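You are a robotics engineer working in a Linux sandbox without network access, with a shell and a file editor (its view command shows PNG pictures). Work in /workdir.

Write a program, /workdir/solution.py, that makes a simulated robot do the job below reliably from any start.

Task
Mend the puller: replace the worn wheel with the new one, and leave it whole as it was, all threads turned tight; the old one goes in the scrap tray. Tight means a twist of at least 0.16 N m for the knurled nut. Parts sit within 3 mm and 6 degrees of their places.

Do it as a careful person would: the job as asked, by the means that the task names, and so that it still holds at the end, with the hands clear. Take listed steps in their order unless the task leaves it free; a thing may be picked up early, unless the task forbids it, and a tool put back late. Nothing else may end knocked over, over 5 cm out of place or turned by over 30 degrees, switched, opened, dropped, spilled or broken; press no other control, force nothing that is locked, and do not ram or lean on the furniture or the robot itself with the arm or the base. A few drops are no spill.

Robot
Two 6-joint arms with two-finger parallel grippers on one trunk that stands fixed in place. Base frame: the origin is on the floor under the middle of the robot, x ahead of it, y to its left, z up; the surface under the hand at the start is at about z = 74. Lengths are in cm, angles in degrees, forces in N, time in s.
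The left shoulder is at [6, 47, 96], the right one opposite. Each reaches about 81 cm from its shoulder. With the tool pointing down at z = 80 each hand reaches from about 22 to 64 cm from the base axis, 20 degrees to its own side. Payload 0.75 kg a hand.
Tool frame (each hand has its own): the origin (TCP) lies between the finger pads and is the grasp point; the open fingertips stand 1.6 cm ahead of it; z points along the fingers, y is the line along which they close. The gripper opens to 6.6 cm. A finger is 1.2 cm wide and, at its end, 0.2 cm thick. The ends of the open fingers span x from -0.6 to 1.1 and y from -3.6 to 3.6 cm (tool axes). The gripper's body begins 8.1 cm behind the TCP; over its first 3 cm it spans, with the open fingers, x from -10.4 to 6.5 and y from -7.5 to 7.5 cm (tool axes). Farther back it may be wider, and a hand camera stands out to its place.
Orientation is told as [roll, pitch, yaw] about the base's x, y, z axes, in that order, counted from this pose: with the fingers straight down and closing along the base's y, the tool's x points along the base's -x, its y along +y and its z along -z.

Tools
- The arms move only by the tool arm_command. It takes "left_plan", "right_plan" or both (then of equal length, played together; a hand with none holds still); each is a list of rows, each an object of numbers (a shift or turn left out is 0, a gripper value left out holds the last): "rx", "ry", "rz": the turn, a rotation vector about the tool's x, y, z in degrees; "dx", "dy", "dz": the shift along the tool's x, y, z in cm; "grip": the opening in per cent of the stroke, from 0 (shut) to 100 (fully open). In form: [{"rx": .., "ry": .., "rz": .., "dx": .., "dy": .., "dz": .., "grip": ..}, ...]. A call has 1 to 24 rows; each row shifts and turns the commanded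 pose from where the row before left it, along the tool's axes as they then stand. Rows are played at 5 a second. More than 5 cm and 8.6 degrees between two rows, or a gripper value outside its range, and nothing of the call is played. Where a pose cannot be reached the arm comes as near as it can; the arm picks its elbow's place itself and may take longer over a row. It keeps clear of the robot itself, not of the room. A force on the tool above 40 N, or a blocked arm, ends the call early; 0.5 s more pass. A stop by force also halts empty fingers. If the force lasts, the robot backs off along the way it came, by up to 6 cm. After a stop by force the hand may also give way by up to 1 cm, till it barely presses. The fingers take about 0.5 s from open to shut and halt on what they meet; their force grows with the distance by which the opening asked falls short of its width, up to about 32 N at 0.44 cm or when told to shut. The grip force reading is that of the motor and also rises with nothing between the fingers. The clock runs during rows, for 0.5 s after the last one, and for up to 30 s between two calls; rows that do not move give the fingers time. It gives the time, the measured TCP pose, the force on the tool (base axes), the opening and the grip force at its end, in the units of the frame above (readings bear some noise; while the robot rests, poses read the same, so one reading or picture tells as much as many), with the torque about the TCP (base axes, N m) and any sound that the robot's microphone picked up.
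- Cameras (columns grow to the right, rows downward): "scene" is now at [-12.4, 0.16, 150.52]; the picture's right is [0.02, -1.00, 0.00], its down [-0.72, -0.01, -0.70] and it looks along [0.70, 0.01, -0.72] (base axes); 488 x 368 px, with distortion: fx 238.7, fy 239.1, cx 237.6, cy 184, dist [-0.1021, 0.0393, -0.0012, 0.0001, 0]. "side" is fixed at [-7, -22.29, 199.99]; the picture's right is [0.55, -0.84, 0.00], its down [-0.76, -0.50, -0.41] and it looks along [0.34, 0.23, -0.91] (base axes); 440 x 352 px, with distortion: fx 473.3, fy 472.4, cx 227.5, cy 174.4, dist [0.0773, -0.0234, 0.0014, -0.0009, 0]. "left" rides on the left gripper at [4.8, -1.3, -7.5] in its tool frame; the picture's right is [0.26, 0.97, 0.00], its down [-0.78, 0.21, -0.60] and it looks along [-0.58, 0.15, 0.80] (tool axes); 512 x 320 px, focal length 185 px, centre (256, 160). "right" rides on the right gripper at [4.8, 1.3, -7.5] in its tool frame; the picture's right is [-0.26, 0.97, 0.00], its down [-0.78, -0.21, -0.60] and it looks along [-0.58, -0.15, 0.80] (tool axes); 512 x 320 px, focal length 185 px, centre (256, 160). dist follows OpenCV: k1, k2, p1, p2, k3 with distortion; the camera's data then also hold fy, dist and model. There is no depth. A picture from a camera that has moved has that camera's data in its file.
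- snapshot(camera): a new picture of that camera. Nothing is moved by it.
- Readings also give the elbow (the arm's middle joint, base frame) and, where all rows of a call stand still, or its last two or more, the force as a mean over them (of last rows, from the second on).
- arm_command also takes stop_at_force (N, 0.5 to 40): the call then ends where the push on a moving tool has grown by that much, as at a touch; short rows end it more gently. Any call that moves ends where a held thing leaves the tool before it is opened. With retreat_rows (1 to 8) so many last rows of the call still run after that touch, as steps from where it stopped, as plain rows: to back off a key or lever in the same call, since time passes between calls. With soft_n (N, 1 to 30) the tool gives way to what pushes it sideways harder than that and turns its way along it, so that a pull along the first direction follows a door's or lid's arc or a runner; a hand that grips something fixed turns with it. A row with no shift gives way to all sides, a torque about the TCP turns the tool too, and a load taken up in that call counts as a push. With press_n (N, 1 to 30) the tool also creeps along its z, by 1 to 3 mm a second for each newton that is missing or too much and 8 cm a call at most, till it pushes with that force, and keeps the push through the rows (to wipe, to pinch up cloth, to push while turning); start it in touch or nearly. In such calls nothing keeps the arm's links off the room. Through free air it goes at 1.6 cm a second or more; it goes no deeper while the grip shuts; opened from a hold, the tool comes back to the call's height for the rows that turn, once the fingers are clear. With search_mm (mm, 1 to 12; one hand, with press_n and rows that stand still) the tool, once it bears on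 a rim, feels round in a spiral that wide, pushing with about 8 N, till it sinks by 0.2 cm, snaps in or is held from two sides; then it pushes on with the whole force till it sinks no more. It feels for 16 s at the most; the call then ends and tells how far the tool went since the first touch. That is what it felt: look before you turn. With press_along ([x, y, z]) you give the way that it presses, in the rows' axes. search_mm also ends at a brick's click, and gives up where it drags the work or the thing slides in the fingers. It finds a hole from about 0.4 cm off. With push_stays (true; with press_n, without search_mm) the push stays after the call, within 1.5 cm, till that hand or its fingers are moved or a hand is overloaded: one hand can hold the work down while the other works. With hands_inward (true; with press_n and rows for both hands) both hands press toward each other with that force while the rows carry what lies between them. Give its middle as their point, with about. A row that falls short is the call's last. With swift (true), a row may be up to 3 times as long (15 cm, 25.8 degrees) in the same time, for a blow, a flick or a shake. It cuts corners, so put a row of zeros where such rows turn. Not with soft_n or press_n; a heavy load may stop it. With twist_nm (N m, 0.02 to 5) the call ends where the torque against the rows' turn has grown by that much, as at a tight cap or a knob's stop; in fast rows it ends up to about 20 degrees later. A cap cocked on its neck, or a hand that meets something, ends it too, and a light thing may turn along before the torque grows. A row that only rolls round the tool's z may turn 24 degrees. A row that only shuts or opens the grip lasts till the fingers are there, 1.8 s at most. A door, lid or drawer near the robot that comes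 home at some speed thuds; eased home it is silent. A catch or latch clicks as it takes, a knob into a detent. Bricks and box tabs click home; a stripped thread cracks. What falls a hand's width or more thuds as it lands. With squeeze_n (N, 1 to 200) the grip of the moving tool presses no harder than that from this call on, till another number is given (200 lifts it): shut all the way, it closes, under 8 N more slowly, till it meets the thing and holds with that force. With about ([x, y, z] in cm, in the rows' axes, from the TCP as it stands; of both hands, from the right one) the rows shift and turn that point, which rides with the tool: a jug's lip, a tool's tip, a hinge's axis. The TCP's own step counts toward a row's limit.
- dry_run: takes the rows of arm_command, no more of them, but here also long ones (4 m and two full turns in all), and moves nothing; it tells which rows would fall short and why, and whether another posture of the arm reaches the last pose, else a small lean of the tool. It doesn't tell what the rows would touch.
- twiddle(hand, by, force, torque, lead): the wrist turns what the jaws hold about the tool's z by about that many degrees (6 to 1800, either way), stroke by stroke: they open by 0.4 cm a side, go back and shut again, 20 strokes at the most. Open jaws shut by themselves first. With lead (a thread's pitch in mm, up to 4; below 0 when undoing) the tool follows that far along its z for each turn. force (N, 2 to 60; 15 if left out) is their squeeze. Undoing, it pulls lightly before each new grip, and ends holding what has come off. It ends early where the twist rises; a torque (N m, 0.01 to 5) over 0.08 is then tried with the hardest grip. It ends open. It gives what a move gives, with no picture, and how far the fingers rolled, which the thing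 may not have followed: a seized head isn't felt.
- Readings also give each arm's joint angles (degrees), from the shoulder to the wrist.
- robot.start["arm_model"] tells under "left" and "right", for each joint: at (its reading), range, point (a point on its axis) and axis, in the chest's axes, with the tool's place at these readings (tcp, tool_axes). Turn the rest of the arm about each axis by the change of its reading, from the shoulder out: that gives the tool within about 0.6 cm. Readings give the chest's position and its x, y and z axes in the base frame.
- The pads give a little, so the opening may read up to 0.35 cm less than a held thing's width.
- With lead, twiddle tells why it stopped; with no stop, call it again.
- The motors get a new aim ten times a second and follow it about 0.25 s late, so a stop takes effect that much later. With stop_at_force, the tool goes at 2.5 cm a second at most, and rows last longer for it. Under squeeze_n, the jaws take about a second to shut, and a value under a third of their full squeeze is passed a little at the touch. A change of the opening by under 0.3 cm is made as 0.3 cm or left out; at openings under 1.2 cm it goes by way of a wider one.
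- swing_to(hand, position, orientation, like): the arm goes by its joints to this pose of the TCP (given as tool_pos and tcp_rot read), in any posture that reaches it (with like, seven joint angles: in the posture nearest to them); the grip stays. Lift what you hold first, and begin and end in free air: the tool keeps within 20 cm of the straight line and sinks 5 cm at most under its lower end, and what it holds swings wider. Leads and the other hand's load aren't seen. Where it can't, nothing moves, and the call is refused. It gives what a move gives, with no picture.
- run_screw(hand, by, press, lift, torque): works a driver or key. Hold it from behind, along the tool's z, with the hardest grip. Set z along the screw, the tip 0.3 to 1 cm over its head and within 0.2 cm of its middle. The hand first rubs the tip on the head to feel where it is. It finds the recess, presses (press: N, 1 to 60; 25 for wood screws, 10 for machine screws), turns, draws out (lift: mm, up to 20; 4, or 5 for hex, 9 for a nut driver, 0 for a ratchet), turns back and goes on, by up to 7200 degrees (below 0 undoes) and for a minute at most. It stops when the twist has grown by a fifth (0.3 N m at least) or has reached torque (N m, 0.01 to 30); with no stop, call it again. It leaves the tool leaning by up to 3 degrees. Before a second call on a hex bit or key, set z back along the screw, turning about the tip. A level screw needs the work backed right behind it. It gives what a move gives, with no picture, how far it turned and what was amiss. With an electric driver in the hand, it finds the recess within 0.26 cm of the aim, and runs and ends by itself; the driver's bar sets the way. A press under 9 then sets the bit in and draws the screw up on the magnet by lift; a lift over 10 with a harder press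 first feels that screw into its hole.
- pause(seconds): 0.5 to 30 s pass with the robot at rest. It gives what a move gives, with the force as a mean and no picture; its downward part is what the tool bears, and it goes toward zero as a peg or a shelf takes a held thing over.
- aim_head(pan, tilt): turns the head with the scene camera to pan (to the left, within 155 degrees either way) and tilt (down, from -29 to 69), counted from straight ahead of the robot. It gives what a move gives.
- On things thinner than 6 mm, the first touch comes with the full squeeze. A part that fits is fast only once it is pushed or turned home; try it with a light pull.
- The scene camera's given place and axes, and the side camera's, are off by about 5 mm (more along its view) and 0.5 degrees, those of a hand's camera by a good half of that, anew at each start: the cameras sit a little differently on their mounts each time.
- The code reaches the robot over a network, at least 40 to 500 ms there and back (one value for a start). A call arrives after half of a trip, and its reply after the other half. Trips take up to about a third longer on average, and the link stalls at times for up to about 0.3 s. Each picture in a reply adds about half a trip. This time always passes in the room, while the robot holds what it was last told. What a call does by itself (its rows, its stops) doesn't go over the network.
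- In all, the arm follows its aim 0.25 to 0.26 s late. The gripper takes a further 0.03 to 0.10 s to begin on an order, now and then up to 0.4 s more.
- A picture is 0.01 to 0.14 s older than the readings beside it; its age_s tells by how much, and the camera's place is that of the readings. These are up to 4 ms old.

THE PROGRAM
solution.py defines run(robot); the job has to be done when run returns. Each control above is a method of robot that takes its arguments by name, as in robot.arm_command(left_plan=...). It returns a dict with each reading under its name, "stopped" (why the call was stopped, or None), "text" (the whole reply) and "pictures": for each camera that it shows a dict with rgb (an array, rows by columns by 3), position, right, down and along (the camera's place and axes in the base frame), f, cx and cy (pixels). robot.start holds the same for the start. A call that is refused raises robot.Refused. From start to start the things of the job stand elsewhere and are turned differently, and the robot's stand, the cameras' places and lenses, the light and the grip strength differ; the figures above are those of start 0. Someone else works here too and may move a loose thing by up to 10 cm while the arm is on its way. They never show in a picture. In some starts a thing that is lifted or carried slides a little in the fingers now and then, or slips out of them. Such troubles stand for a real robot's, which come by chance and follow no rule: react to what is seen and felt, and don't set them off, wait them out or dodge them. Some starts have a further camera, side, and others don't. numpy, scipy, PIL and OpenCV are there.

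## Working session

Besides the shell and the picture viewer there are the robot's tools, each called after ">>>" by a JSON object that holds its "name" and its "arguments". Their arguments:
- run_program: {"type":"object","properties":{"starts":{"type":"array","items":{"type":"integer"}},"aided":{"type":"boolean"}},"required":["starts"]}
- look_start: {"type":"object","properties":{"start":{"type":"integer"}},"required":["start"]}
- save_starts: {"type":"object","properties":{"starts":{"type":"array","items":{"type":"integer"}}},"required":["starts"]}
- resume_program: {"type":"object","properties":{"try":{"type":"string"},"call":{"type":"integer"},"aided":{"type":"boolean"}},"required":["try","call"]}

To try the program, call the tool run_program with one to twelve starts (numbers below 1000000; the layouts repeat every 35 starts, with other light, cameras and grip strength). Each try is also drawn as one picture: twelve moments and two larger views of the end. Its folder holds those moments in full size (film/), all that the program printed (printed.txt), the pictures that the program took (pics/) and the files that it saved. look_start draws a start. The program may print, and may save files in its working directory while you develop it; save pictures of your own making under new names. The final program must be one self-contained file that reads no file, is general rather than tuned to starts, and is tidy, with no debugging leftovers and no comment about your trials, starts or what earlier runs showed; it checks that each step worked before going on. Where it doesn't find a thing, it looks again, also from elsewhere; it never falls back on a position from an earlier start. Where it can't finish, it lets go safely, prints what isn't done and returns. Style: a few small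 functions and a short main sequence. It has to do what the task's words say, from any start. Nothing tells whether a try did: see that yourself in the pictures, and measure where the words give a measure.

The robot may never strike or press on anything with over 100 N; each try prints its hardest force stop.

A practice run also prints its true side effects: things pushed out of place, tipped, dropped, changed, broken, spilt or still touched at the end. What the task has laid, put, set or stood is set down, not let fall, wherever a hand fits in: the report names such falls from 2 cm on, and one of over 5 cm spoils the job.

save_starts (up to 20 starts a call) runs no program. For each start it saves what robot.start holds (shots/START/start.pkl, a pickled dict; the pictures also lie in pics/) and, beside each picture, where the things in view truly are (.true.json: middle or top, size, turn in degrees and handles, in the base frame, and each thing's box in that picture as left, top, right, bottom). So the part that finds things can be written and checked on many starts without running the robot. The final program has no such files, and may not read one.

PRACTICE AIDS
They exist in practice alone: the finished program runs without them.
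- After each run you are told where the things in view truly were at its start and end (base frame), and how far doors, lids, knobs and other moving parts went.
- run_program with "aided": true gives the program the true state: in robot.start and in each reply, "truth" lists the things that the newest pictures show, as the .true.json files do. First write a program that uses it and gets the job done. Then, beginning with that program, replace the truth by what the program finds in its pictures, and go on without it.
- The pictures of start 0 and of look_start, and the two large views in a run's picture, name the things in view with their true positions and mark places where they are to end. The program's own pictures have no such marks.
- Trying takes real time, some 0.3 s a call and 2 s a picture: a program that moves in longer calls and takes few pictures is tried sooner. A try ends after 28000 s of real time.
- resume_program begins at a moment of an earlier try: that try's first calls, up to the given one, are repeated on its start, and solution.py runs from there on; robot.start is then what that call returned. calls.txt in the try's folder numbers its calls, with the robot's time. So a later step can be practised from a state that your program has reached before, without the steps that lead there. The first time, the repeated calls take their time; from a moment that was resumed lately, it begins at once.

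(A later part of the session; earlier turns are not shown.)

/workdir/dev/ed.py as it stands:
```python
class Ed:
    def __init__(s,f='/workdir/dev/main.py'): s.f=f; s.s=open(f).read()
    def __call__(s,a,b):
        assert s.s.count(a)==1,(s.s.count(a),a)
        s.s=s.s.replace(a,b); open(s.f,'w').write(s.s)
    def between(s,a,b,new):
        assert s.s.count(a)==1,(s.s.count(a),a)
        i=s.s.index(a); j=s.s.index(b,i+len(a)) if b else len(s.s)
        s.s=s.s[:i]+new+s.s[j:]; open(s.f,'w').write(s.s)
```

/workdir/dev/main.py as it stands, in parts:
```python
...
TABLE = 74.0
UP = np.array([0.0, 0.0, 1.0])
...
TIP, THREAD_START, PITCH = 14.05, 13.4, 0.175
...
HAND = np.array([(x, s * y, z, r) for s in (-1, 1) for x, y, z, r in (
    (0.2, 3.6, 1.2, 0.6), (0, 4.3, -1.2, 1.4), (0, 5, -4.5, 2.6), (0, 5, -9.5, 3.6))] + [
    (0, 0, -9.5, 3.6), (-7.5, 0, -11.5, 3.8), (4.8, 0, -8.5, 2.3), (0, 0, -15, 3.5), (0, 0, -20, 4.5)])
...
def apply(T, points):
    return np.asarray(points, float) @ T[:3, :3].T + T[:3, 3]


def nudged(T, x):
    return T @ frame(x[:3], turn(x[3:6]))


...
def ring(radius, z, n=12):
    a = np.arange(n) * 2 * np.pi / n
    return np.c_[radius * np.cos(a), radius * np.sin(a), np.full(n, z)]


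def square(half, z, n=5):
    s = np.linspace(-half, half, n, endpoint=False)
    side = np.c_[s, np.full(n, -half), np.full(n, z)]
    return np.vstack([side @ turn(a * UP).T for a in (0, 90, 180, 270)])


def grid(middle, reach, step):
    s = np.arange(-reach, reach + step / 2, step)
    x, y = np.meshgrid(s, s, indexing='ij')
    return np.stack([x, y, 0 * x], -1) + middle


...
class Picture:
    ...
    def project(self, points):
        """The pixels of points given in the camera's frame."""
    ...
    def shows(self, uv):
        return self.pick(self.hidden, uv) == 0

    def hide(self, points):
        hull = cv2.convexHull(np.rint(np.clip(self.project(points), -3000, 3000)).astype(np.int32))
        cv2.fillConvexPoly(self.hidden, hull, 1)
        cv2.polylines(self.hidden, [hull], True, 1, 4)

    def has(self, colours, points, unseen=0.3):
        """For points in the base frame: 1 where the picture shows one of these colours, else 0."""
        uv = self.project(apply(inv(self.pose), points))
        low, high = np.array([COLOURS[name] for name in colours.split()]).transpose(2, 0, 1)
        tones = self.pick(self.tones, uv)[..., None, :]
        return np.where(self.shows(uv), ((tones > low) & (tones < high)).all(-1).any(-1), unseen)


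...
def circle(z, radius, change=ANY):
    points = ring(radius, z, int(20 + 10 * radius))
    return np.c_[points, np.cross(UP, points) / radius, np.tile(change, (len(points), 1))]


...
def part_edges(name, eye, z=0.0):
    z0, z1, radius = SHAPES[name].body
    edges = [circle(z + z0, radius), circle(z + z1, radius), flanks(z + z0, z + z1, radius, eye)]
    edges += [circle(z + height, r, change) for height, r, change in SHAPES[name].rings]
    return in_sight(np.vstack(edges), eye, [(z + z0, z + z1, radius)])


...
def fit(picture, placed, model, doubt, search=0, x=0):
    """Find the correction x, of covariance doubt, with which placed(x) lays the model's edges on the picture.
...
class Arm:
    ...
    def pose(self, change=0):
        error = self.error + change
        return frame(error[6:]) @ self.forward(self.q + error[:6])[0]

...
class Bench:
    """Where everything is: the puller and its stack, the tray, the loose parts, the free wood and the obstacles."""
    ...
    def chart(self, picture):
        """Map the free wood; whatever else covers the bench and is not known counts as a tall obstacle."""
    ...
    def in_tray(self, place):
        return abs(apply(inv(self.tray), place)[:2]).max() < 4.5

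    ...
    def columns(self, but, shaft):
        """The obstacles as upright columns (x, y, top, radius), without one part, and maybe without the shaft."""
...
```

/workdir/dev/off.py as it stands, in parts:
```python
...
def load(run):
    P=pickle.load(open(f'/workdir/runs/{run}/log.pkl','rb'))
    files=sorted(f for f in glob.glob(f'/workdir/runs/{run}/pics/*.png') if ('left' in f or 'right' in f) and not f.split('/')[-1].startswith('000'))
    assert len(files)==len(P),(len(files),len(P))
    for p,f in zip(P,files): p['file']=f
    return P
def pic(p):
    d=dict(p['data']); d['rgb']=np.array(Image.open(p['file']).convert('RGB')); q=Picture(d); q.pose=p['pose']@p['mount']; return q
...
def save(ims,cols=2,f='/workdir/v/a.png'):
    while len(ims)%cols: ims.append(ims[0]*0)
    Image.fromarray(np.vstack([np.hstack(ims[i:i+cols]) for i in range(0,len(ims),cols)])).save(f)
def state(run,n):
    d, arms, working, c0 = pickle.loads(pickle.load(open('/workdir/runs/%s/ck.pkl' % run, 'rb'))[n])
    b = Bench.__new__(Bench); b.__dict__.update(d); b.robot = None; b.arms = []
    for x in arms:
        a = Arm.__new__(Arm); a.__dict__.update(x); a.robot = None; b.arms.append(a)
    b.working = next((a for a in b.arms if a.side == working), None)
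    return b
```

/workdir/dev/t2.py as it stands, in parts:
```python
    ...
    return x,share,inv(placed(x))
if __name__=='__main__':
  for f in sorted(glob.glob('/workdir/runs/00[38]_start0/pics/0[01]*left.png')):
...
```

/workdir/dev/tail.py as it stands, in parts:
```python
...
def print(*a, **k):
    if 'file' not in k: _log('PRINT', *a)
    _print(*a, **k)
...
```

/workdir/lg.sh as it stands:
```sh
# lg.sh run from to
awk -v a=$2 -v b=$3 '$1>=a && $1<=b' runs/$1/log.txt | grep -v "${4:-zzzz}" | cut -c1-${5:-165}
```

```bash
cd /workdir; cat > dev/t8.py <<'E'
# held-part fits: narrow vs wide, against truth
from off import *
names={'worn wheel':'worn wheel','new wheel':'wheel','wheel':'wheel','sleeve':'spacer sleeve','pulley':'toothed pulley','nut':'knurled nut'}
for run in sys.argv[1:]:
    run=run.split('/')[-1]
    P=load(run); ck=pickle.load(open(f'/workdir/runs/{run}/ck.pkl','rb'))
    for p in P:
        if not p['held']: continue
        q=pic(p); est=p['pose']@p['load']
        b=state(run,p['n']-1); c0=pickle.loads(ck[p['n']-1])[3]; off=c0-b.axis
        T=[t for t in p['truth'] if t['name']==names[p['held']]]
        if not T: continue
        t=min(T,key=lambda t:norm(np.array(t['centre'])-est[:3,3])); tr=np.r_[t['centre'][:2],t['centre'][2]-t['size'][2]/2]-off
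        out=[]
        for sp,se in (((0.15,0.15,0.05,1,1),8),((0.4,0.4,0.4,6,6),20)):
            def placed(x): return inv(q.pose)@nudged(est,x)@np.diag([1+x[6]/100]*2+[1,1])
            x,_,sh=fit(q,placed,lambda eye:part_edges(p['held'],eye),np.diag(np.square([*sp,0.01,1.5])),se)
            out.append('%5.2f %s s%4.1f t%4.1f'%(sh,np.array2string(nudged(est,x)[:3,3]-tr,formatter={'float_kind':lambda v:'%5.2f'%v}),x[6],norm(x[3:5])))
        print(run[-7:],'%3d'%p['n'],'%-10s'%p['held'],'z%5.1f'%(tr[2]-74),'tilt',t['tilt'],np.array2string(est[:3,3]-tr,formatter={'float_kind':lambda v:'%5.2f'%v}),'|',' | '.join(out))
E
cd dev; python3 t8.py 022_start3 022_start4 022_start5 022_start6
```

```text
_start3  75 nut        z  4.9 tilt 2 [ 0.22  0.33  0.07] |  0.79 [ 0.02  0.30  0.01] s-3.6 t 0.5 |  0.76 [ 0.05  0.37 -0.18] s-0.3 t 2.6
_start3  92 pulley     z  5.0 tilt 3 [ 0.13 -0.15  0.03] |  0.89 [ 0.12  0.02  0.03] s-0.6 t 1.4 |  0.90 [ 0.15  0.08 -0.01] s-0.1 t 2.0
_start3 109 wheel      z  4.8 tilt 1 [ 0.08  0.10  0.24] |  0.92 [-0.04  0.01  0.15] s-3.8 t 0.3 |  0.93 [ 0.10  0.20 -0.12] s 0.0 t 0.5
_start3 134 sleeve     z  5.1 tilt 2 [ 0.01 -0.10  0.03] |  0.84 [-0.01 -0.14  0.05] s 0.4 t 0.3 |  0.85 [-0.03 -0.12  0.09] s-0.3 t 0.8
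_start3 167 worn wheel z  5.1 tilt 1 [ 0.29  0.01  0.33] |  0.76 [ 0.15  0.10  0.32] s-0.5 t 0.6 |  0.78 [ 0.08  0.23  0.25] s 0.8 t 0.8
_start3 184 new wheel  z 16.4 tilt 0 [ 0.19  0.12 -0.22] |  0.91 [ 0.20  0.10 -0.20] s 0.9 t 0.2 |  0.91 [ 0.18  0.10 -0.19] s 0.8 t 0.2
_start3 186 new wheel  z 16.8 tilt 1 [ 0.12 -0.22 -0.18] |  0.96 [ 0.13 -0.22 -0.18] s 1.0 t 0.0 |  0.96 [ 0.14 -0.23 -0.19] s 1.1 t 0.0
_start3 206 sleeve     z 17.6 tilt 1 [ 0.34  0.02 -0.17] |  0.77 [ 0.44 -0.11 -0.09] s 2.8 t 0.6 |  0.81 [ 0.27  0.08  0.13] s-0.2 t 0.5
_start3 208 sleeve     z 16.8 tilt 0 [ 0.39 -0.22 -0.13] |  0.71 [ 0.37 -0.20 -0.09] s 2.1 t 0.4 |  0.84 [ 0.21 -0.05  0.09] s-0.1 t 0.3
_start3 228 wheel      z 17.7 tilt 0 [ 0.04  0.06 -0.14] |  0.87 [ 0.08 -0.01 -0.15] s-0.5 t 0.2 |  0.86 [ 0.10 -0.04 -0.18] s 0.0 t 0.4
_start3 230 wheel      z 16.4 tilt 0 [ 0.09 -0.03 -0.07] |  0.90 [ 0.09 -0.04 -0.08] s-0.5 t 0.2 |  0.89 [ 0.11 -0.07 -0.11] s-0.1 t 0.2
_start3 250 pulley     z 17.2 tilt 0 [ 0.07  0.16 -0.31] |  0.76 [ 0.15  0.01 -0.24] s 2.5 t 0.2 |  0.83 [ 0.10  0.07 -0.15] s 0.5 t 2.7
_start3 252 pulley     z 16.8 tilt 0 [ 0.13 -0.19 -0.14] |  0.73 [ 0.11 -0.16 -0.10] s 2.0 t 0.2 |  0.83 [ 0.08 -0.13 -0.02] s 0.4 t 2.7
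_start3 272 nut        z 18.1 tilt 1 [-0.02  0.22 -0.02] |  0.79 [ 0.02  0.25 -0.02] s-0.4 t 0.6 |  0.80 [ 0.06  0.23 -0.05] s-0.0 t 1.5
_start3 274 nut        z 16.7 tilt 0 [ 0.26  0.24 -0.31] |  0.82 [ 0.26  0.24 -0.31] s-0.3 t 0.3 |  0.82 [ 0.27  0.23 -0.33] s-0.1 t 0.7
_start4  75 nut        z  5.0 tilt 2 [ 0.19 -0.20  0.02] |  0.80 [ 0.02 -0.34 -0.05] s-3.7 t 0.2 |  0.82 [-0.04 -0.43 -0.11] s-0.0 t 4.6
_start4  92 pulley     z  5.3 tilt 3 [ 0.19 -0.30 -0.03] |  0.77 [ 0.13 -0.26 -0.04] s-0.6 t 0.8 |  0.87 [ 0.21 -0.17 -0.15] s 0.1 t 4.6
_start4 109 wheel      z  4.9 tilt 1 [-0.05 -0.08  0.12] |  0.88 [-0.11 -0.06  0.08] s-1.7 t 0.6 |  0.88 [-0.04 -0.01 -0.05] s-0.1 t 0.7
_start4 126 sleeve     z  5.0 tilt 1 [-0.03 -0.12  0.05] |  0.87 [-0.08 -0.13  0.05] s 0.0 t 0.5 |  0.83 [-0.11 -0.14  0.06] s-0.3 t 1.8
_start4 143 worn wheel z  5.2 tilt 2 [-0.12  0.13  0.03] |  0.78 [-0.03  0.09  0.01] s 0.3 t 0.6 |  0.78 [ 0.02  0.03 -0.03] s 1.6 t 0.9
_start4 174 new wheel  z 16.7 tilt 1 [-0.15 -0.05  0.06] |  0.86 [-0.21  0.00 -0.07] s-3.6 t 0.3 |  0.92 [ 0.10 -0.05 -0.25] s 0.1 t 0.4
_start4 176 new wheel  z 16.9 tilt 0 [-0.19  0.19  0.02] |  0.93 [-0.07  0.17 -0.05] s-2.4 t 0.0 |  0.91 [ 0.13  0.14 -0.16] s 0.0 t 0.1
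_start4 196 sleeve     z 17.5 tilt 0 [ 0.25  0.22 -0.18] |  0.79 [ 0.32  0.23 -0.10] s 4.6 t 0.4 |  0.84 [ 0.06  0.09  0.28] s 0.0 t 0.6
_start4 198 sleeve     z 17.0 tilt 0 [ 0.33  0.14 -0.42] |  0.80 [ 0.31  0.13 -0.36] s 3.8 t 0.3 |  0.85 [ 0.08  0.01 -0.04] s 0.2 t 0.4
_start4 222 wheel      z 17.7 tilt 0 [ 0.27  0.09 -0.25] |  0.91 [ 0.20  0.07 -0.25] s 0.1 t 0.1 |  0.92 [ 0.20  0.07 -0.25] s 0.0 t 0.1
_start4 224 wheel      z 16.8 tilt 0 [ 0.11  0.13 -0.09] |  0.92 [ 0.11  0.13 -0.09] s-0.1 t 0.1 |  0.91 [ 0.11  0.13 -0.09] s-0.1 t 0.1
_start4 244 pulley     z 17.1 tilt 1 [-0.05 -0.11  0.17] |  0.84 [-0.10 -0.08  0.17] s-0.1 t 0.2 |  0.86 [-0.04 -0.05  0.11] s 0.3 t 2.4
_start4 246 pulley     z 17.0 tilt 0 [-0.02 -0.05  0.12] |  0.90 [-0.02 -0.04  0.12] s-0.1 t 0.1 |  0.87 [ 0.04 -0.01  0.06] s 0.4 t 2.2
_start4 265 nut        z 17.9 tilt 1 [ 0.20  0.14 -0.07] |  0.85 [ 0.13  0.11 -0.11] s-2.5 t 0.1 |  0.84 [ 0.26  0.16 -0.32] s-0.3 t 0.4
_start4 267 nut        z 16.7 tilt 0 [ 0.13 -0.03 -0.18] |  0.81 [ 0.15 -0.03 -0.21] s-2.2 t 0.2 |  0.81 [ 0.25  0.02 -0.38] s-0.4 t 0.4
_start5  68 nut        z  4.4 tilt 2 [ 0.22 -0.17 -0.08] |  0.92 [ 0.03  0.02 -0.09] s 0.4 t 0.2 |  0.78 [-0.02  0.06 -0.09] s 0.2 t 2.8
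_start5  85 pulley     z  5.1 tilt 2 [-0.04 -0.00  0.14] |  0.80 [-0.10 -0.04  0.12] s-0.6 t 0.4 |  0.80 [-0.04 -0.07  0.05] s 0.2 t 1.2
_start5 102 wheel      z  4.9 tilt 2 [ 0.05  0.16 -0.01] |  0.95 [ 0.03  0.11 -0.05] s-1.4 t 1.2 |  0.94 [ 0.08  0.04 -0.14] s-0.1 t 1.3
_start5 136 worn wheel z  4.6 tilt 3 [ 0.11  0.23  0.56] |  0.57 [ 0.13  0.45  0.40] s-4.1 t 1.9 |  0.81 [ 0.01  0.04  0.09] s 0.7 t 2.9
_start5 140 worn wheel z 19.8 tilt 21 [-0.27  0.39  0.45] |  0.74 [-0.22  0.37  0.35] s-2.9 t 0.5 |  0.82 [-0.03  0.24  0.04] s 0.6 t 1.3
_start5 143 worn wheel z  4.3 tilt 3 [ 0.13  0.15  0.73] |  0.34 [ 0.18  0.32  0.62] s-3.3 t 0.8 |  0.82 [ 0.07 -0.07  0.11] s 0.3 t 3.5
_start5 147 worn wheel z 19.4 tilt 24 [-0.09  0.16 -0.02] |  0.83 [-0.09  0.18 -0.03] s 0.7 t 0.1 |  0.82 [-0.08  0.17 -0.05] s 1.0 t 0.1
_start5 150 worn wheel z  4.5 tilt 3 [ 0.24  0.07  0.57] |  0.64 [-0.05 -0.34  0.36] s-3.6 t 1.7 |  0.87 [ 0.17  0.02  0.05] s 1.3 t 3.0
_start5 174 new wheel  z 16.8 tilt 1 [ 0.01 -0.04 -0.00] |  0.93 [ 0.04  0.05  0.01] s 0.3 t 0.2 |  0.92 [ 0.04  0.05  0.01] s 0.3 t 0.3
_start5 176 new wheel  z 16.2 tilt 0 [ 0.15  0.03 -0.03] |  0.91 [ 0.15  0.04 -0.03] s-0.0 t 0.2 |  0.90 [ 0.15  0.04 -0.03] s-0.1 t 0.2
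_start5 196 sleeve     z 16.9 tilt 2 [ 0.31  0.41 -0.24] |  0.44 [ 0.48  0.60 -0.11] s 2.6 t 0.5 |  0.81 [ 0.01  0.09  0.23] s-0.3 t 1.5
_start5 198 sleeve     z 16.2 tilt 0 [ 0.09  0.06  0.27] |  0.85 [ 0.08  0.05  0.28] s-0.6 t 0.1 |  0.85 [ 0.07  0.03  0.29] s-0.9 t 0.2
_start5 219 wheel      z 17.0 tilt 1 [-0.06  0.00  0.06] |  0.90 [-0.01 -0.14  0.04] s-1.8 t 0.2 |  0.91 [ 0.07 -0.19 -0.06] s-0.4 t 0.3
_start5 221 wheel      z 17.2 tilt 1 [-0.03 -0.10 -0.04] |  0.92 [ 0.01 -0.12 -0.06] s-1.5 t 0.4 |  0.92 [ 0.09 -0.17 -0.17] s-0.0 t 0.5
_start6  68 nut        z  5.0 tilt 0 [ 0.11 -0.18 -0.01] |  0.77 [-0.11 -0.11 -0.07] s-3.7 t 0.4 |  0.74 [ 0.04 -0.13 -0.37] s-0.4 t 1.0
_start6  85 pulley     z  5.0 tilt 1 [-0.03  0.07  0.10] |  0.74 [-0.08  0.10  0.09] s-0.2 t 0.1 |  0.87 [-0.03  0.07  0.04] s 0.2 t 1.7
_start6 102 wheel      z  5.1 tilt 1 [-0.07 -0.07 -0.02] |  0.91 [-0.07 -0.07 -0.05] s-1.0 t 0.8 |  0.90 [-0.00 -0.09 -0.13] s 0.2 t 0.8
_start6 119 sleeve     z  5.1 tilt 1 [ 0.08 -0.00  0.11] |  0.82 [ 0.07 -0.03  0.13] s 0.7 t 0.3 |  0.73 [ 0.18 -0.13 -0.32] s-0.2 t 3.3
_start6 136 worn wheel z  5.5 tilt 1 [ 0.24  0.03  0.06] |  0.80 [ 0.26 -0.03  0.02] s-0.3 t 0.4 |  0.83 [ 0.32 -0.10 -0.03] s 1.0 t 0.8
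_start6 151 new wheel  z 16.6 tilt 0 [ 0.18 -0.08 -0.09] |  0.90 [ 0.27 -0.10 -0.04] s 1.0 t 0.1 |  0.90 [ 0.22 -0.10 -0.01] s 0.3 t 0.1
_start6 153 new wheel  z 16.5 tilt 1 [ 0.28 -0.05 -0.23] |  0.87 [ 0.27 -0.05 -0.22] s 0.7 t 0.1 |  0.87 [ 0.25 -0.05 -0.21] s 0.5 t 0.1
_start6 173 sleeve     z 17.0 tilt 1 [ 0.18  0.05 -0.09] |  0.89 [ 0.26 -0.02 -0.03] s 2.1 t 0.1 |  0.90 [ 0.12  0.05  0.15] s-0.2 t 0.4
_start6 175 sleeve     z 17.4 tilt 1 [ 0.18 -0.22 -0.21] |  0.91 [ 0.14 -0.20 -0.17] s 1.7 t 0.3 |  0.73 [ 0.21 -0.25 -0.59] s 0.1 t 3.8
_start6 195 wheel      z 17.0 tilt 1 [ 0.03 -0.04  0.02] |  0.93 [-0.03 -0.05 -0.02] s-2.1 t 0.3 |  0.93 [ 0.07 -0.11 -0.16] s-0.1 t 0.3
_start6 197 wheel      z 17.4 tilt 1 [ 0.06 -0.12 -0.05] |  0.92 [ 0.08 -0.13 -0.08] s-1.7 t 0.1 |  0.92 [ 0.16 -0.17 -0.18] s-0.2 t 0.0
_start6 207 wheel      z 21.1 tilt 3 [ 0.24 -0.24 -0.81] |  0.65 [ 0.50 -0.31 -0.70] s 3.3 t 1.9 |  0.90 [ 0.03 -0.03 -0.26] s 0.5 t 5.1
_start6 209 wheel      z 17.7 tilt 4 [ 0.59 -0.35 -0.61] |  0.76 [ 0.53 -0.30 -0.55] s 3.9 t 1.1 |  0.90 [ 0.13 -0.08 -0.16] s 0.6 t 3.3
_start6 211 wheel      z 17.5 tilt 2 [ 0.54 -0.23 -0.75] |  0.77 [ 0.46 -0.18 -0.68] s 4.0 t 0.8 |  0.91 [ 0.13 -0.00 -0.37] s 0.5 t 2.1
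_start6 231 pulley     z 17.5 tilt 1 [ 0.08 -0.06 -0.14] |  0.76 [ 0.14 -0.13 -0.09] s 2.1 t 0.6 |  0.89 [ 0.08 -0.10  0.01] s 0.4 t 2.2
_start6 233 pulley     z 16.9 tilt 0 [ 0.08 -0.07 -0.11] |  0.83 [ 0.06 -0.06 -0.08] s 1.6 t 1.0 |  0.84 [ 0.01 -0.03  0.00] s 0.4 t 1.6
_start6 252 nut        z 17.8 tilt 1 [ 0.17 -0.06 -0.04] |  0.79 [ 0.21 -0.11 -0.08] s-2.9 t 0.4 |  0.76 [ 0.34 -0.16 -0.32] s-0.5 t 1.0
_start6 254 nut        z 16.6 tilt 0 [ 0.15 -0.09 -0.12] |  0.76 [ 0.15 -0.09 -0.15] s-2.6 t 0.4 |  0.78 [ 0.27 -0.14 -0.37] s-0.3 t 0.5
```

```bash
cd /workdir; sh lg.sh 022_start3 140 174 "zzzz" | grep -v "fit9" | cut -c1-200; cat > dev/t9.py <<'E'
from off import *
b=state(sys.argv[1],int(sys.argv[2]))
im=np.full((700,700,3),255,np.uint8)
def px(p): return (int(350-(p[1]-b.axis[1])*7),int(350-(p[0]-b.axis[0])*7))
for p in b.spots: cv2.circle(im,px(p),2,(200,230,200),-1)
for c in b.columns(None,True): cv2.circle(im,px(c),max(int(c[3]*7),1),(255,0,0) if c[2]>88 else (0,0,255),1)
a=b.working
for c,r in zip(apply(a.pose(),HAND[:,:3]),HAND[:,3]): cv2.circle(im,px(c),int(r*7),(0,0,0),1)
P=load(sys.argv[1])
for t in P[0]['truth']+P[-1]['truth']+P[len(P)//2]['truth']:
    if 'cone' in t['name']: cv2.circle(im,px(t['centre']),int(t['size'][0]*3.5),(255,0,255),2); print(t['centre'],t['size'])
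sc=np.array(Image.open(sorted(glob.glob('/workdir/runs/%s/pics/*scene.png'%sys.argv[1]))[0]).convert('RGB'))
sc=cv2.resize(sc[100:300,140:400],(910,700),interpolation=cv2.INTER_CUBIC)
Image.fromarray(np.hstack([im,sc])).save('/workdir/v/a.png')
E
cd dev; python3 t9.py 022_start3 169
```

```text
140  291    l move [-10.44  33.4   36.  ] miss [-0.35  0.03  0.42] 1.5 F [ 1.9 -2.   2.8] w 6.58
140  291 == take_off right  worn wheel 30 -30
141  294    r move [-6.58 -3.09 17.5 ] miss [ 0.45 -0.24 -0.35] 0.9 F [0.4 0.4 2.9] w 6.58
143  297    r move [-1.58 -0.74  7.94] miss [-0.16  0.22  0.1 ] 0.1 F [-1.9 -5.4  2.1] w 6.58
145  300    r move [-0.91 -0.43  6.64] miss [ 0.02 -0.05  0.01] 0.4 F [-2.8 -5.3  2.2] w 6.58
146  302    r move [-0.45 -0.21  5.78] miss [ 0.13  0.22 -0.04] 0.2 F [-2.1 -5.8  2.2] w 6.58
147  304    grip 0 5.49 8.7
148  306    r move [-0.11 -0.05  7.31] miss [-0.09 -0.04 -0.91] 0.5 F [  5.8   9.4 -10.3] w 5.49
149  309    !! ['stopped in row 5 (right hand): the held thing left the tool; the commanded pose is now the measured one']
149  309 PRINT Setback: the worn wheel slipped out of the fingers.
149  309 == recover  worn wheel
150  310    grip 100 6.58 0.0
151  312    r move [-2.86 -1.29 17.5 ] miss [-0.12 -0.12 -1.22] 1.1 F [ 3.   6.8 -3. ] w 6.58
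152  315    r move [-3.52 -5.05 22.54] miss [-0.07  0.02  0.38] 0.5 F [-5.3 -6.  -1.7] w 6.58
153  315    fit_part worn wheel -> ([38.43 -0.39 77.42],0.85)
153  315    height_on_shaft worn wheel -> 3.42
154  315    match 0.81 [ 38.74 -15.61  74.  ]
154  315    match 0.86 [ 39.23 -15.61  74.  ]
154  315    plan worn wheel -> (17.37,right,30,-30,[ 39.23 -15.61  74.4 ],[ 39.57 -15.97  76.78])
154  315 == take_off right  worn wheel 30 -30
155  319    r move [-6.58 -3.09 17.5 ] miss [-0.03  0.    0.17] 0.5 F [0.2 0.8 2.6] w 6.58
157  322    r move [-1.58 -0.74  7.94] miss [ 0.03  0.1  -0.13] 0.2 F [-2.9 -5.   2.5] w 6.58
159  325    r move [-0.91 -0.43  6.64] miss [-0.04  0.05  0.06] 0.1 F [-2.3 -5.6  2.5] w 6.58
160  327    r move [-0.45 -0.21  5.78] miss [-0.07 -0.06 -0.  ] 0.2 F [-3.1 -5.1  2.9] w 6.58
161  329    grip 0 5.42 8.3
162  331    r move [-0.31 -0.15  7.35] miss [-0.07 -0.04 -0.59] 0.6 F [ 2.   4.8 -5. ] w 5.42
163  334    r move [-0.31 -0.15 18.5 ] miss [-0.23 -0.33 -0.33] 0.7 F [ 0.7  0.7 -4.3] w 5.42
164  336    grip 0 5.35 31.8
164  336 == lay_down right  [ 39.23 -15.61  74.4 ] [ 39.57 -15.97  76.78]
166  342    r move [  1.03 -15.46   7.35] miss [0.2  0.28 0.52] 0.8 F [0.4 0.3 0.9] w 5.35
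167  342    TRUE worn wheel [  0.7 -14.9   5.1] tilt 1 yaw 33.0
167  342    held est [  0.99 -14.89   5.43] load [0.93 0.   2.29]
167  342    fit_part worn wheel -> ([ 39.29 -15.19  79.42],0.76)
167  342    match 0.56 [ 39.23 -15.61  74.4 ]
167  342    match 0.60 [ 38.92 -14.79  74.4 ]
168  345    r move [  1.15 -15.54   4.06] miss [0.01 0.05 0.05] 0.4 F [ 1.6 -0.5  2. ] w 5.35
169  347    r move [  1.15 -15.54   2.61] miss [0.14 0.21 0.51] 0.5 F [-5.3 -4.8  8.1] w 5.35
170  349    grip 100 6.58 0.0
171  351    r move [  3.66 -17.82   8.89] miss [-0.27 -0.05 -0.43] 0.5 F [ 0.2  1.7 -2.6] w 6.58
172  351    TRUE worn wheel [  0.8 -15.    0.4] tilt 0 yaw 33.0; scrap tray [  1.3 -14.9   0. ] tilt 0 yaw -90.0
172  351    match 0.66 [ 39.05 -14.91  74.  ]
172  351    fit_part worn wheel -> ([ 39.22 -15.1   74.49],0.81)
172  351    plan new wheel -> (7.51,left,30,-60,[38.44 -0.4  77.4 ],[37.99 -0.18 79.78])
174  359    r move [-10.44 -32.6   36.  ] miss [-0.27 -0.23  0.25] 1.0 F [2.4 2.8 1.6] w 6.58
174  359 == pick_up left  new wheel 30 -60
[41.0, -29.2, 82.4] [9.4, 9.4, 16.8]
[28.5, -29.2, 82.4] [9.4, 9.4, 16.8]
[53.5, -29.2, 82.4] [9.4, 9.4, 16.8]
[41.0, -29.4, 82.4] [9.4, 9.4, 16.8]
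[28.5, -29.2, 82.4] [9.4, 9.4, 16.8]
[53.5, -29.2, 82.4] [9.4, 9.4, 16.8]
[28.5, -29.2, 82.4] [9.4, 9.4, 16.8]
[41.0, -29.4, 82.4] [9.4, 9.4, 16.8]
[53.5, -29.2, 82.4] [9.4, 9.4, 16.8]
```

View /workdir/v/a.png

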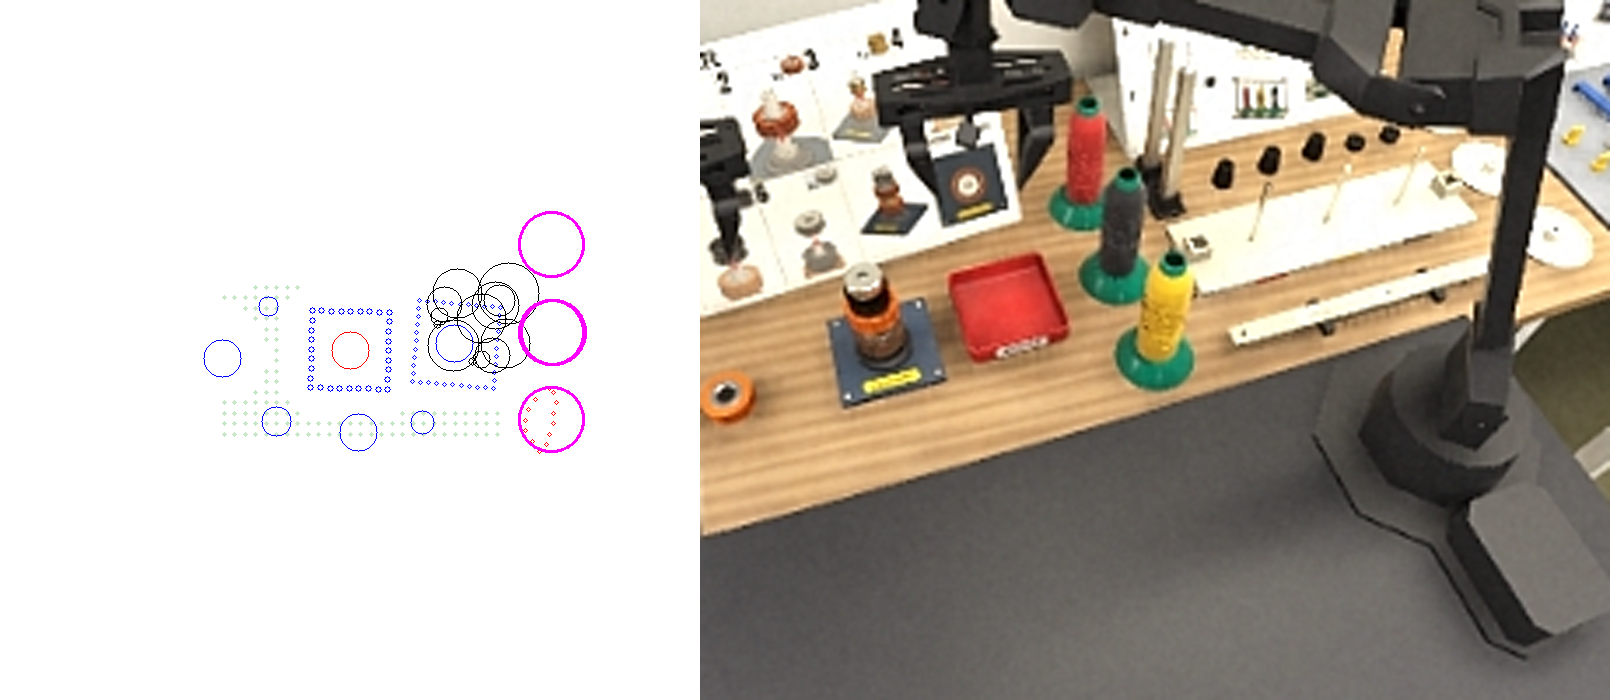

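```bash
cd /workdir; ls shots | tr '\n' ' '; cat dev/t5.py; cat > /tmp/e.py <<'E'
import sys; sys.path.insert(0,'/workdir/dev')
from ed import Ed
e=Ed()
e.between('''    def chart(self, picture):''','''    def in_tray(''','''    def chart(self, picture):
        """Map the free wood; whatever else stands behind its front edge and is not known counts as tall."""
        cells = grid(self.axis, 45, 0.5)
        wood = ndimage.binary_opening(ndimage.binary_closing(picture.has('wood', cells, 0) > 0.5), iterations=2)
        patches, _ = ndimage.label(wood)
        bench = patches == np.argmax(np.bincount(patches[wood]))
        for corners in (apply(self.puller, np.vstack([square(7.2, 0), ring(3, TIP + 1)])),
                        apply(self.tray, np.vstack([square(7.2, 0), square(7.2, 3)])),
                        self.loose['new wheel'] + np.vstack([ring(4, 0), ring(4, 2.2)])):
            picture.hide(apply(inv(picture.pose), corners))
        seen = picture.shows(picture.project(apply(inv(picture.pose), cells)))
        depth = apply(inv(self.puller), cells)[..., 0]
        other = ndimage.binary_opening(seen & ~wood & (depth > depth[bench].min() + 2), iterations=2)
        inside = 0.5 * ndimage.distance_transform_edt(other)
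        self.tall = np.vstack([cells[(inside > a) & (inside <= a + 0.5)][::3] + z * UP for a, z in ((0, 5), (1, 18))])
        room = 0.5 * ndimage.distance_transform_edt(bench)[::3, ::3]
        self.spots, self.room = cells[::3, ::3][room > 3.4], room[room > 3.4]

''')
e('''groups = [(self.tall + 18 * UP, 0.3), (apply''','''groups = [(self.tall, 0.3), (TRUNK, 3), (apply''')
e('''    (0, 0, -9.5, 3.6), (-7.5, 0, -11.5, 3.8), (4.8, 0, -8.5, 2.3), (0, 0, -15, 3.5), (0, 0, -20, 4.5)])
''','''    (0, 0, -9.5, 3.6), (-7.5, 0, -11.5, 3.8), (4.8, 0, -8.5, 2.3), (0, 0, -15, 3.5), (0, 0, -20, 4.5)])
TRUNK = np.array([(13.5, y, TABLE + 14) for y in range(-40, 41, 2)])
''')
E
python3 /tmp/e.py; cat > dev/t10.py <<'E'
from off import *
class R:
    def __init__(s,n): s.start=pickle.load(open(f'/workdir/shots/{n}/start.pkl','rb'))
    def snapshot(s,camera): return s.start
    def aim_head(s,**k): pass
def bench(n): return Bench(R(n))
if __name__=='__main__':
  ims=[]
  for n in map(int,sys.argv[1:]):
    b=bench(n); im=np.full((270,300,3),255,np.uint8); S=3.3
    def px(p): return (int(150-(p[1]-b.axis[1])*S),int(150-(p[0]-b.axis[0])*S))
    for p in b.spots: cv2.circle(im,px(p),1,(150,230,150),-1)
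    for c in b.columns(None,True): cv2.circle(im,px(c),max(int(c[3]*S),1),(255,0,0) if c[2]>87 else (0,0,255),1)
    T=json.load(open(glob.glob(f'/workdir/shots/{n}/pics/*scene.true.json')[0]))
    for t in (T if isinstance(T,list) else T['things']):
        if 'cone' in t['name']: cv2.circle(im,px(t['centre']),int(2.2*S),(0,0,0),1)
    cv2.putText(im,str(n),(3,15),0,0.5,(0,0,0)); im[-1]=0; im[:,-1]=0; ims.append(im)
  save(ims,6)
E
cd dev; python3 t10.py 0 1 2 3 4 5 6 7 8 9 10 11 16 18 20 25 26 27
```

```text
0 1 10 11 12 13 14 15 16 17 18 19 2 20 21 22 23 24 25 26 27 28 29 3 30 31 32 33 34 4 5 6 7 8 9 import sys,pickle,time; sys.path.insert(0,'/workdir')
exec(open('dev/main.py').read())
from mont import *; import truth
np.set_printoptions(precision=1,suppress=True,linewidth=170)
ims=[]; sc=[]
_m=match
def match(*a):
    r=_m(*a); sc.append(round(float(r[1]),2)); return r
for i in range(35):
    st=pickle.load(open(f'shots/{i}/start.pkl','rb')); T=truth.things(i); sc.clear()
    class R:
        def snapshot(s,camera): return st
        def aim_head(s,**k): pass
    t0=time.time()
    try: b=Bench(R())
    except Stuck as e: print(i,e,sc[:6]); continue
    c=[t for t in T if t['name']=='knurled nut'][0]; off=b.axis[:2]-c['centre'][:2]
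    w=[t for t in T if t['name']=='wheel' and t['centre'][2]<76][0]['centre']; tr=[t for t in T if t['name']=='scrap tray' and 'centre' in t][0]['centre']
    print(i,'%.1f'%(time.time()-t0),sc[1],sc[3],sorted(sc[4:]),'%.1f'%(rotvec(b.puller)[2]-c['yaw']-90),b.loose['new wheel'][:2]-w[:2]-off,b.tray[:2,3]-tr[:2]-off,b.stack[0][:4],len(b.spots),len(b.tall))
    pic=b.snapshot(); X,Y=np.meshgrid(np.arange(75,10,-.4),np.arange(55,-50,-.4),indexing='ij')
    im=pic.sample(pic.rgb,pic.project(apply(inv(pic.pose),np.stack([X,Y,X*0+74],-1))))[:,:,::-1].astype(np.uint8).copy()
    for P,col in ((b.tall,(255,0,255)),(b.spots,(0,120,0))):
        for p in P: cv2.circle(im,(int((55-p[1])/.4),int((75-p[0])/.4)),1,col,-1)
    ims.append(im)
mont(ims,7,'v/a.png',1)
```

View /workdir/v/a.png

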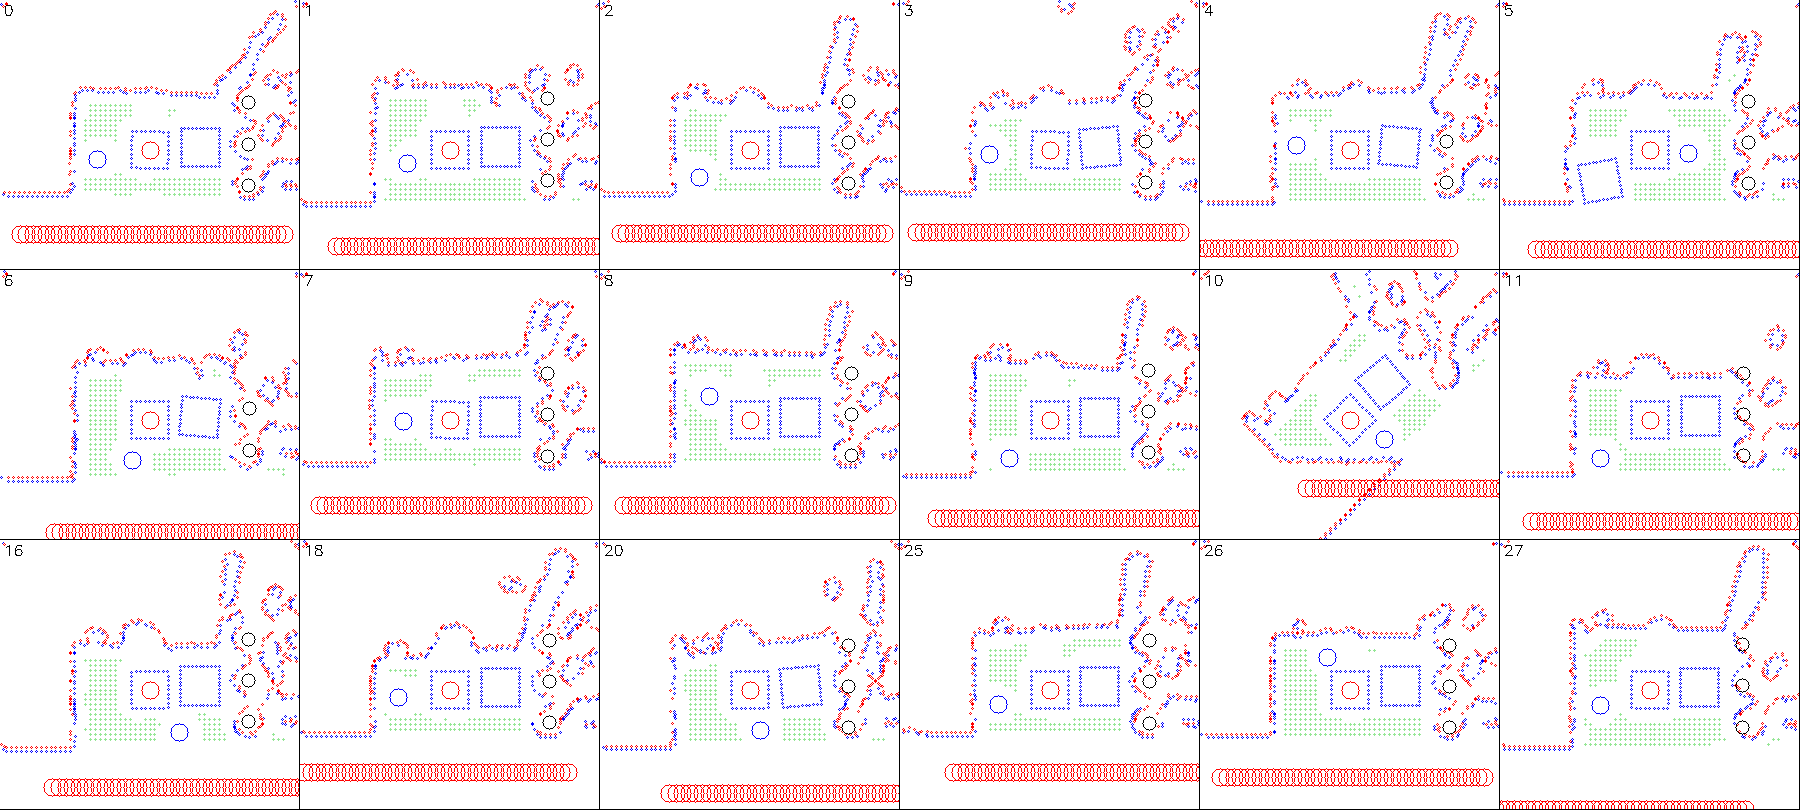

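```bash
cd /workdir; cat > /tmp/e.py <<'E'
import sys; sys.path.insert(0,'/workdir/dev')
from ed import Ed
e=Ed()
e.between('''        seen = picture.shows(picture.project(apply(inv(picture.pose), cells)))''','''        inside = 0.5''','''        seen = picture.shows(picture.project(apply(inv(picture.pose), cells))) & (cells[..., 0] > 24)
        depth, side, _ = apply(inv(self.puller), cells).transpose(2, 0, 1)
        on_top = (depth > depth[bench].min() + 2) & (side > side[wood].min() + 3) & (side < side[wood].max() - 3)
        other = ndimage.binary_opening(seen & on_top & ~wood, iterations=2)
''')
e('''whatever else stands behind its front edge and is not known counts as tall."""''','''whatever else covers the bench and is not known counts as a tall obstacle."""''')
E
python3 /tmp/e.py; cd dev; sed -i 's/(270,300,3)/(190,220,3)/; s/S=3.3/S=2.4/; s/150-(p\[1\]/110-(p[1]/; s/150-(p\[0\]/100-(p[0]/; s/save(ims,6)/save(ims,7)/' t10.py; python3 t10.py $(seq 0 34)
```

```text
Traceback (most recent call last):
  File "/workdir/dev/t10.py", line 10, in <module>
    b=bench(n); im=np.full((190,220,3),255,np.uint8); S=2.4
  File "/workdir/dev/t10.py", line 6, in bench
    def bench(n): return Bench(R(n))
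                         ~~~~~^^^^^^
  File "/workdir/dev/main.py", line 582, in __init__
    raise Stuck('the puller, the tray or the new wheel is not to be seen')
main.Stuck: the puller, the tray or the new wheel is not to be seen
```

View /workdir/v/a.png

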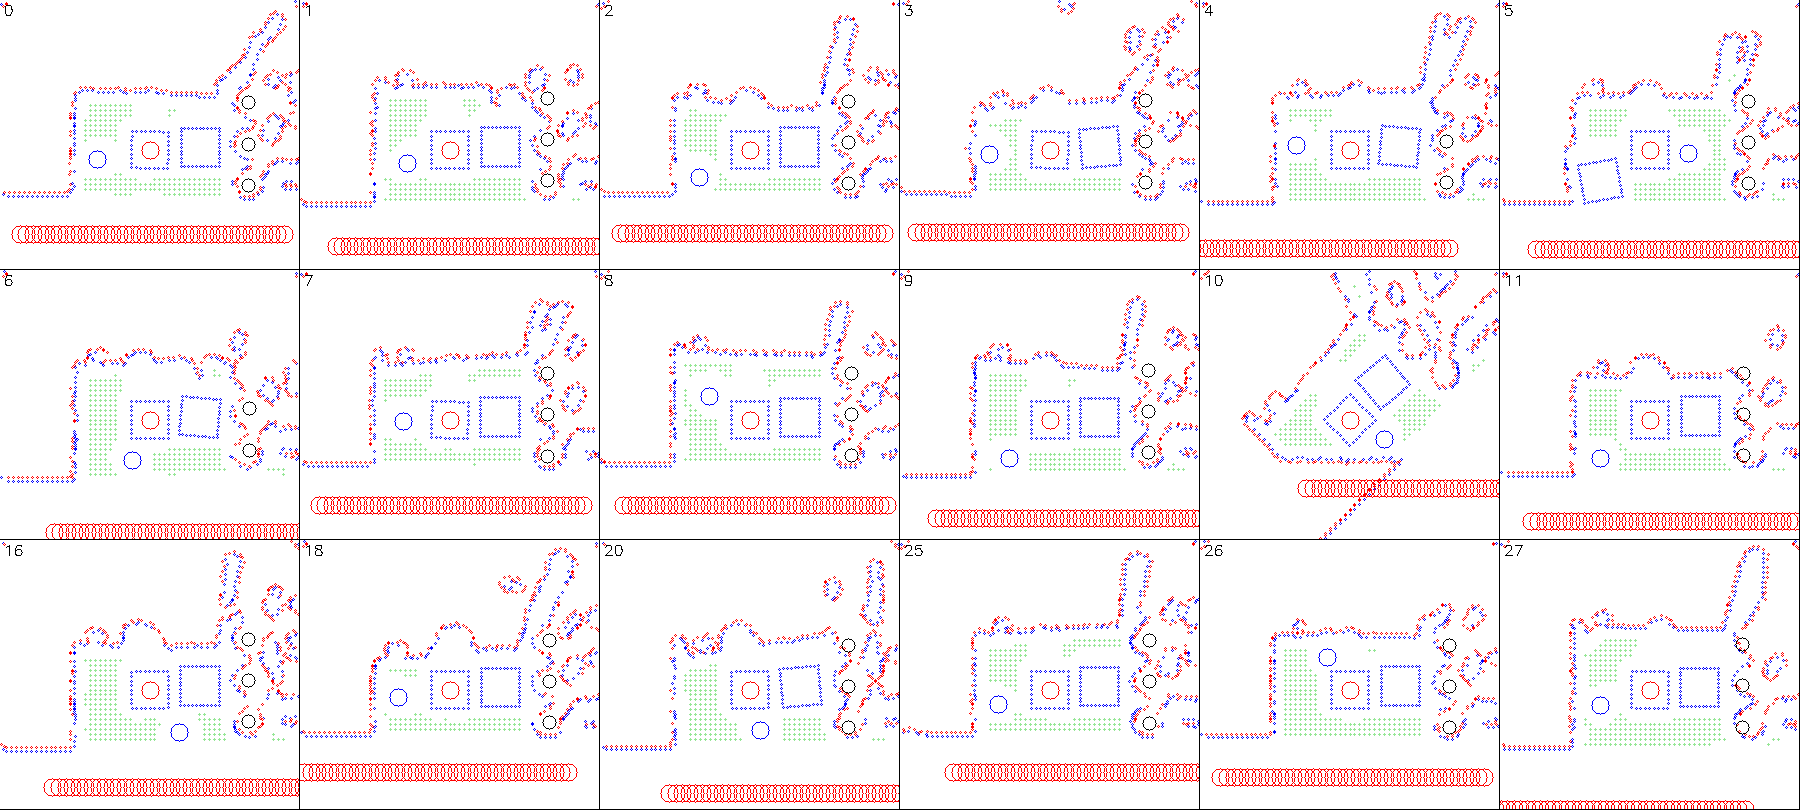

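```bash
cd /workdir; python3 dev/t5.py 2>&1 | cut -c1-130
```

```text
Traceback (most recent call last):
  File "/workdir/dev/t5.py", line 15, in <module>
    try: b=Bench(R())
           ~~~~~^^^^^
  File "<string>", line 577, in __init__
  File "<string>", line 394, in __init__
AttributeError: 'R' object has no attribute 'start'
```

```bash
cd /workdir; sed -i 's/^    class R:/    class R:\n        start=st/' dev/t5.py; python3 dev/t5.py 2>&1 | cut -c1-130
```

```text
0 1.2 0.96 0.88 [0.89] -0.8 [0.2 0.2] [-0.2 -0. ] worn 160 370
1 1.1 0.93 0.9 [0.91] -0.2 [ 0.1 -0.1] [-0.1 -0. ] worn 199 347
2 1.2 0.96 0.89 [0.9] -0.2 [-0.1 -0.1] [-0.1  0.2] worn 119 372
3 1.2 0.87 0.85 [0.82] -1.1 [0.1 0.1] [-0.2  0. ] worn 109 426
4 1.2 0.97 0.88 [0.9] -0.1 [-0.2 -0. ] [0.  0.2] worn 177 389
5 1.2 0.94 0.85 [0.89] -0.1 [-0.1  0.2] [-0.7 -0.2] worn 211 356
6 1.2 0.92 0.88 [0.93] 0.2 [-0.  -0.2] [-0.1  0.1] worn 194 324
7 1.1 0.97 0.87 [0.91] -0.9 [0.2 0.1] [-0.1  0. ] worn 152 377
8 1.0 0.94 0.92 [0.96] -0.2 [-0.   0.1] [-0.2  0. ] worn 168 346
9 1.1 0.97 0.91 [0.9] 0.4 [-0.1 -0.1] [-0.2  0.2] worn 181 364
10 1.2 0.94 0.87 [0.98] -0.4 [-0. -0.] [-0.1  0.1] worn 139 394
11 1.1 0.96 0.88 [0.9] -0.0 [-0.4 -0.1] [ 0.2 -0.1] worn 164 305
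12 1.2 0.96 0.91 [0.96] 0.4 [-0.1 -0.1] [0.3 0. ] worn 176 339
13 1.2 0.93 0.91 [0.9] 0.2 [-0. -0.] [ 0.  -0.1] worn 147 316
14 1.1 0.97 0.92 [0.98] -0.2 [-0.1  0.1] [-0.  -0.2] worn 206 485
15 1.1 0.93 0.89 [0.86] -0.0 [-0.1  0.1] [ 0.2 -0. ] worn 155 365
16 1.1 0.9 0.86 [0.93] 0.5 [ 0.2 -0.1] [0.2 0. ] worn 177 409
17 1.1 0.97 0.91 [0.93] -0.7 [-0.1  0.2] [-0.  -0.1] worn 167 355
18 1.2 0.94 0.88 [0.87] -0.4 [-0.   0.4] [-0.2 -0. ] worn 87 424
19 1.1 0.96 0.91 [0.93] -0.6 [-0.   0.2] [ 0.2 -0.5] worn 147 349
20 1.1 0.92 0.87 [0.87] 0.6 [ 0.1 -0.2] [ 0.  -0.1] worn 161 370
21 1.1 0.94 0.88 [0.94] -0.2 [-0.2 -0. ] [ 0.  -0.3] worn 178 485
22 1.1 0.93 0.89 [0.84] -0.5 [-0.1 -0.1] [-0.1  0.1] worn 100 385
23 1.1 0.97 0.91 [0.84] -0.1 [-0.1 -0.1] [ 0.2 -0. ] worn 141 329
24 the puller, the tray or the new wheel is not to be seen [0.28, 0.31, 0.39, 0.45, 0.43, 0.28]
25 1.1 0.92 0.9 [0.91] -0.0 [-0.3 -0.2] [0.  0.3] worn 154 492
26 1.0 0.9 0.88 [0.77] -0.1 [0.4 0.5] [ 0.2 -0.2] worn 200 338
27 1.0 0.9 0.79 [0.86] -0.6 [-0.1  0.3] [-0.2  0.3] worn 217 354
28 1.1 0.96 0.88 [0.91] 0.2 [-0.3 -0.2] [0.1 0.2] worn 94 409
29 1.0 0.97 0.9 [0.96] -0.1 [-0.1 -0. ] [0.  0.1] worn 87 413
30 1.1 0.97 0.91 [0.89] -0.4 [-0.1  0.2] [-0.1 -0.1] worn 155 399
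31 1.0 0.97 0.89 [0.93] -0.6 [ 0.4 -0. ] [-0.1 -0.1] worn 125 412
32 1.0 0.88 0.84 [0.69] -0.8 [-0.2  0.2] [ 0.2 -0.2] worn 190 287
33 1.0 0.96 0.88 [0.86] -0.1 [ 0.  -0.1] [ 0.1 -0.2] worn 172 349
34 1.0 0.97 0.9 [0.87] -0.2 [ 0.1 -0. ] [-0.1  0.1] worn 133 329
```

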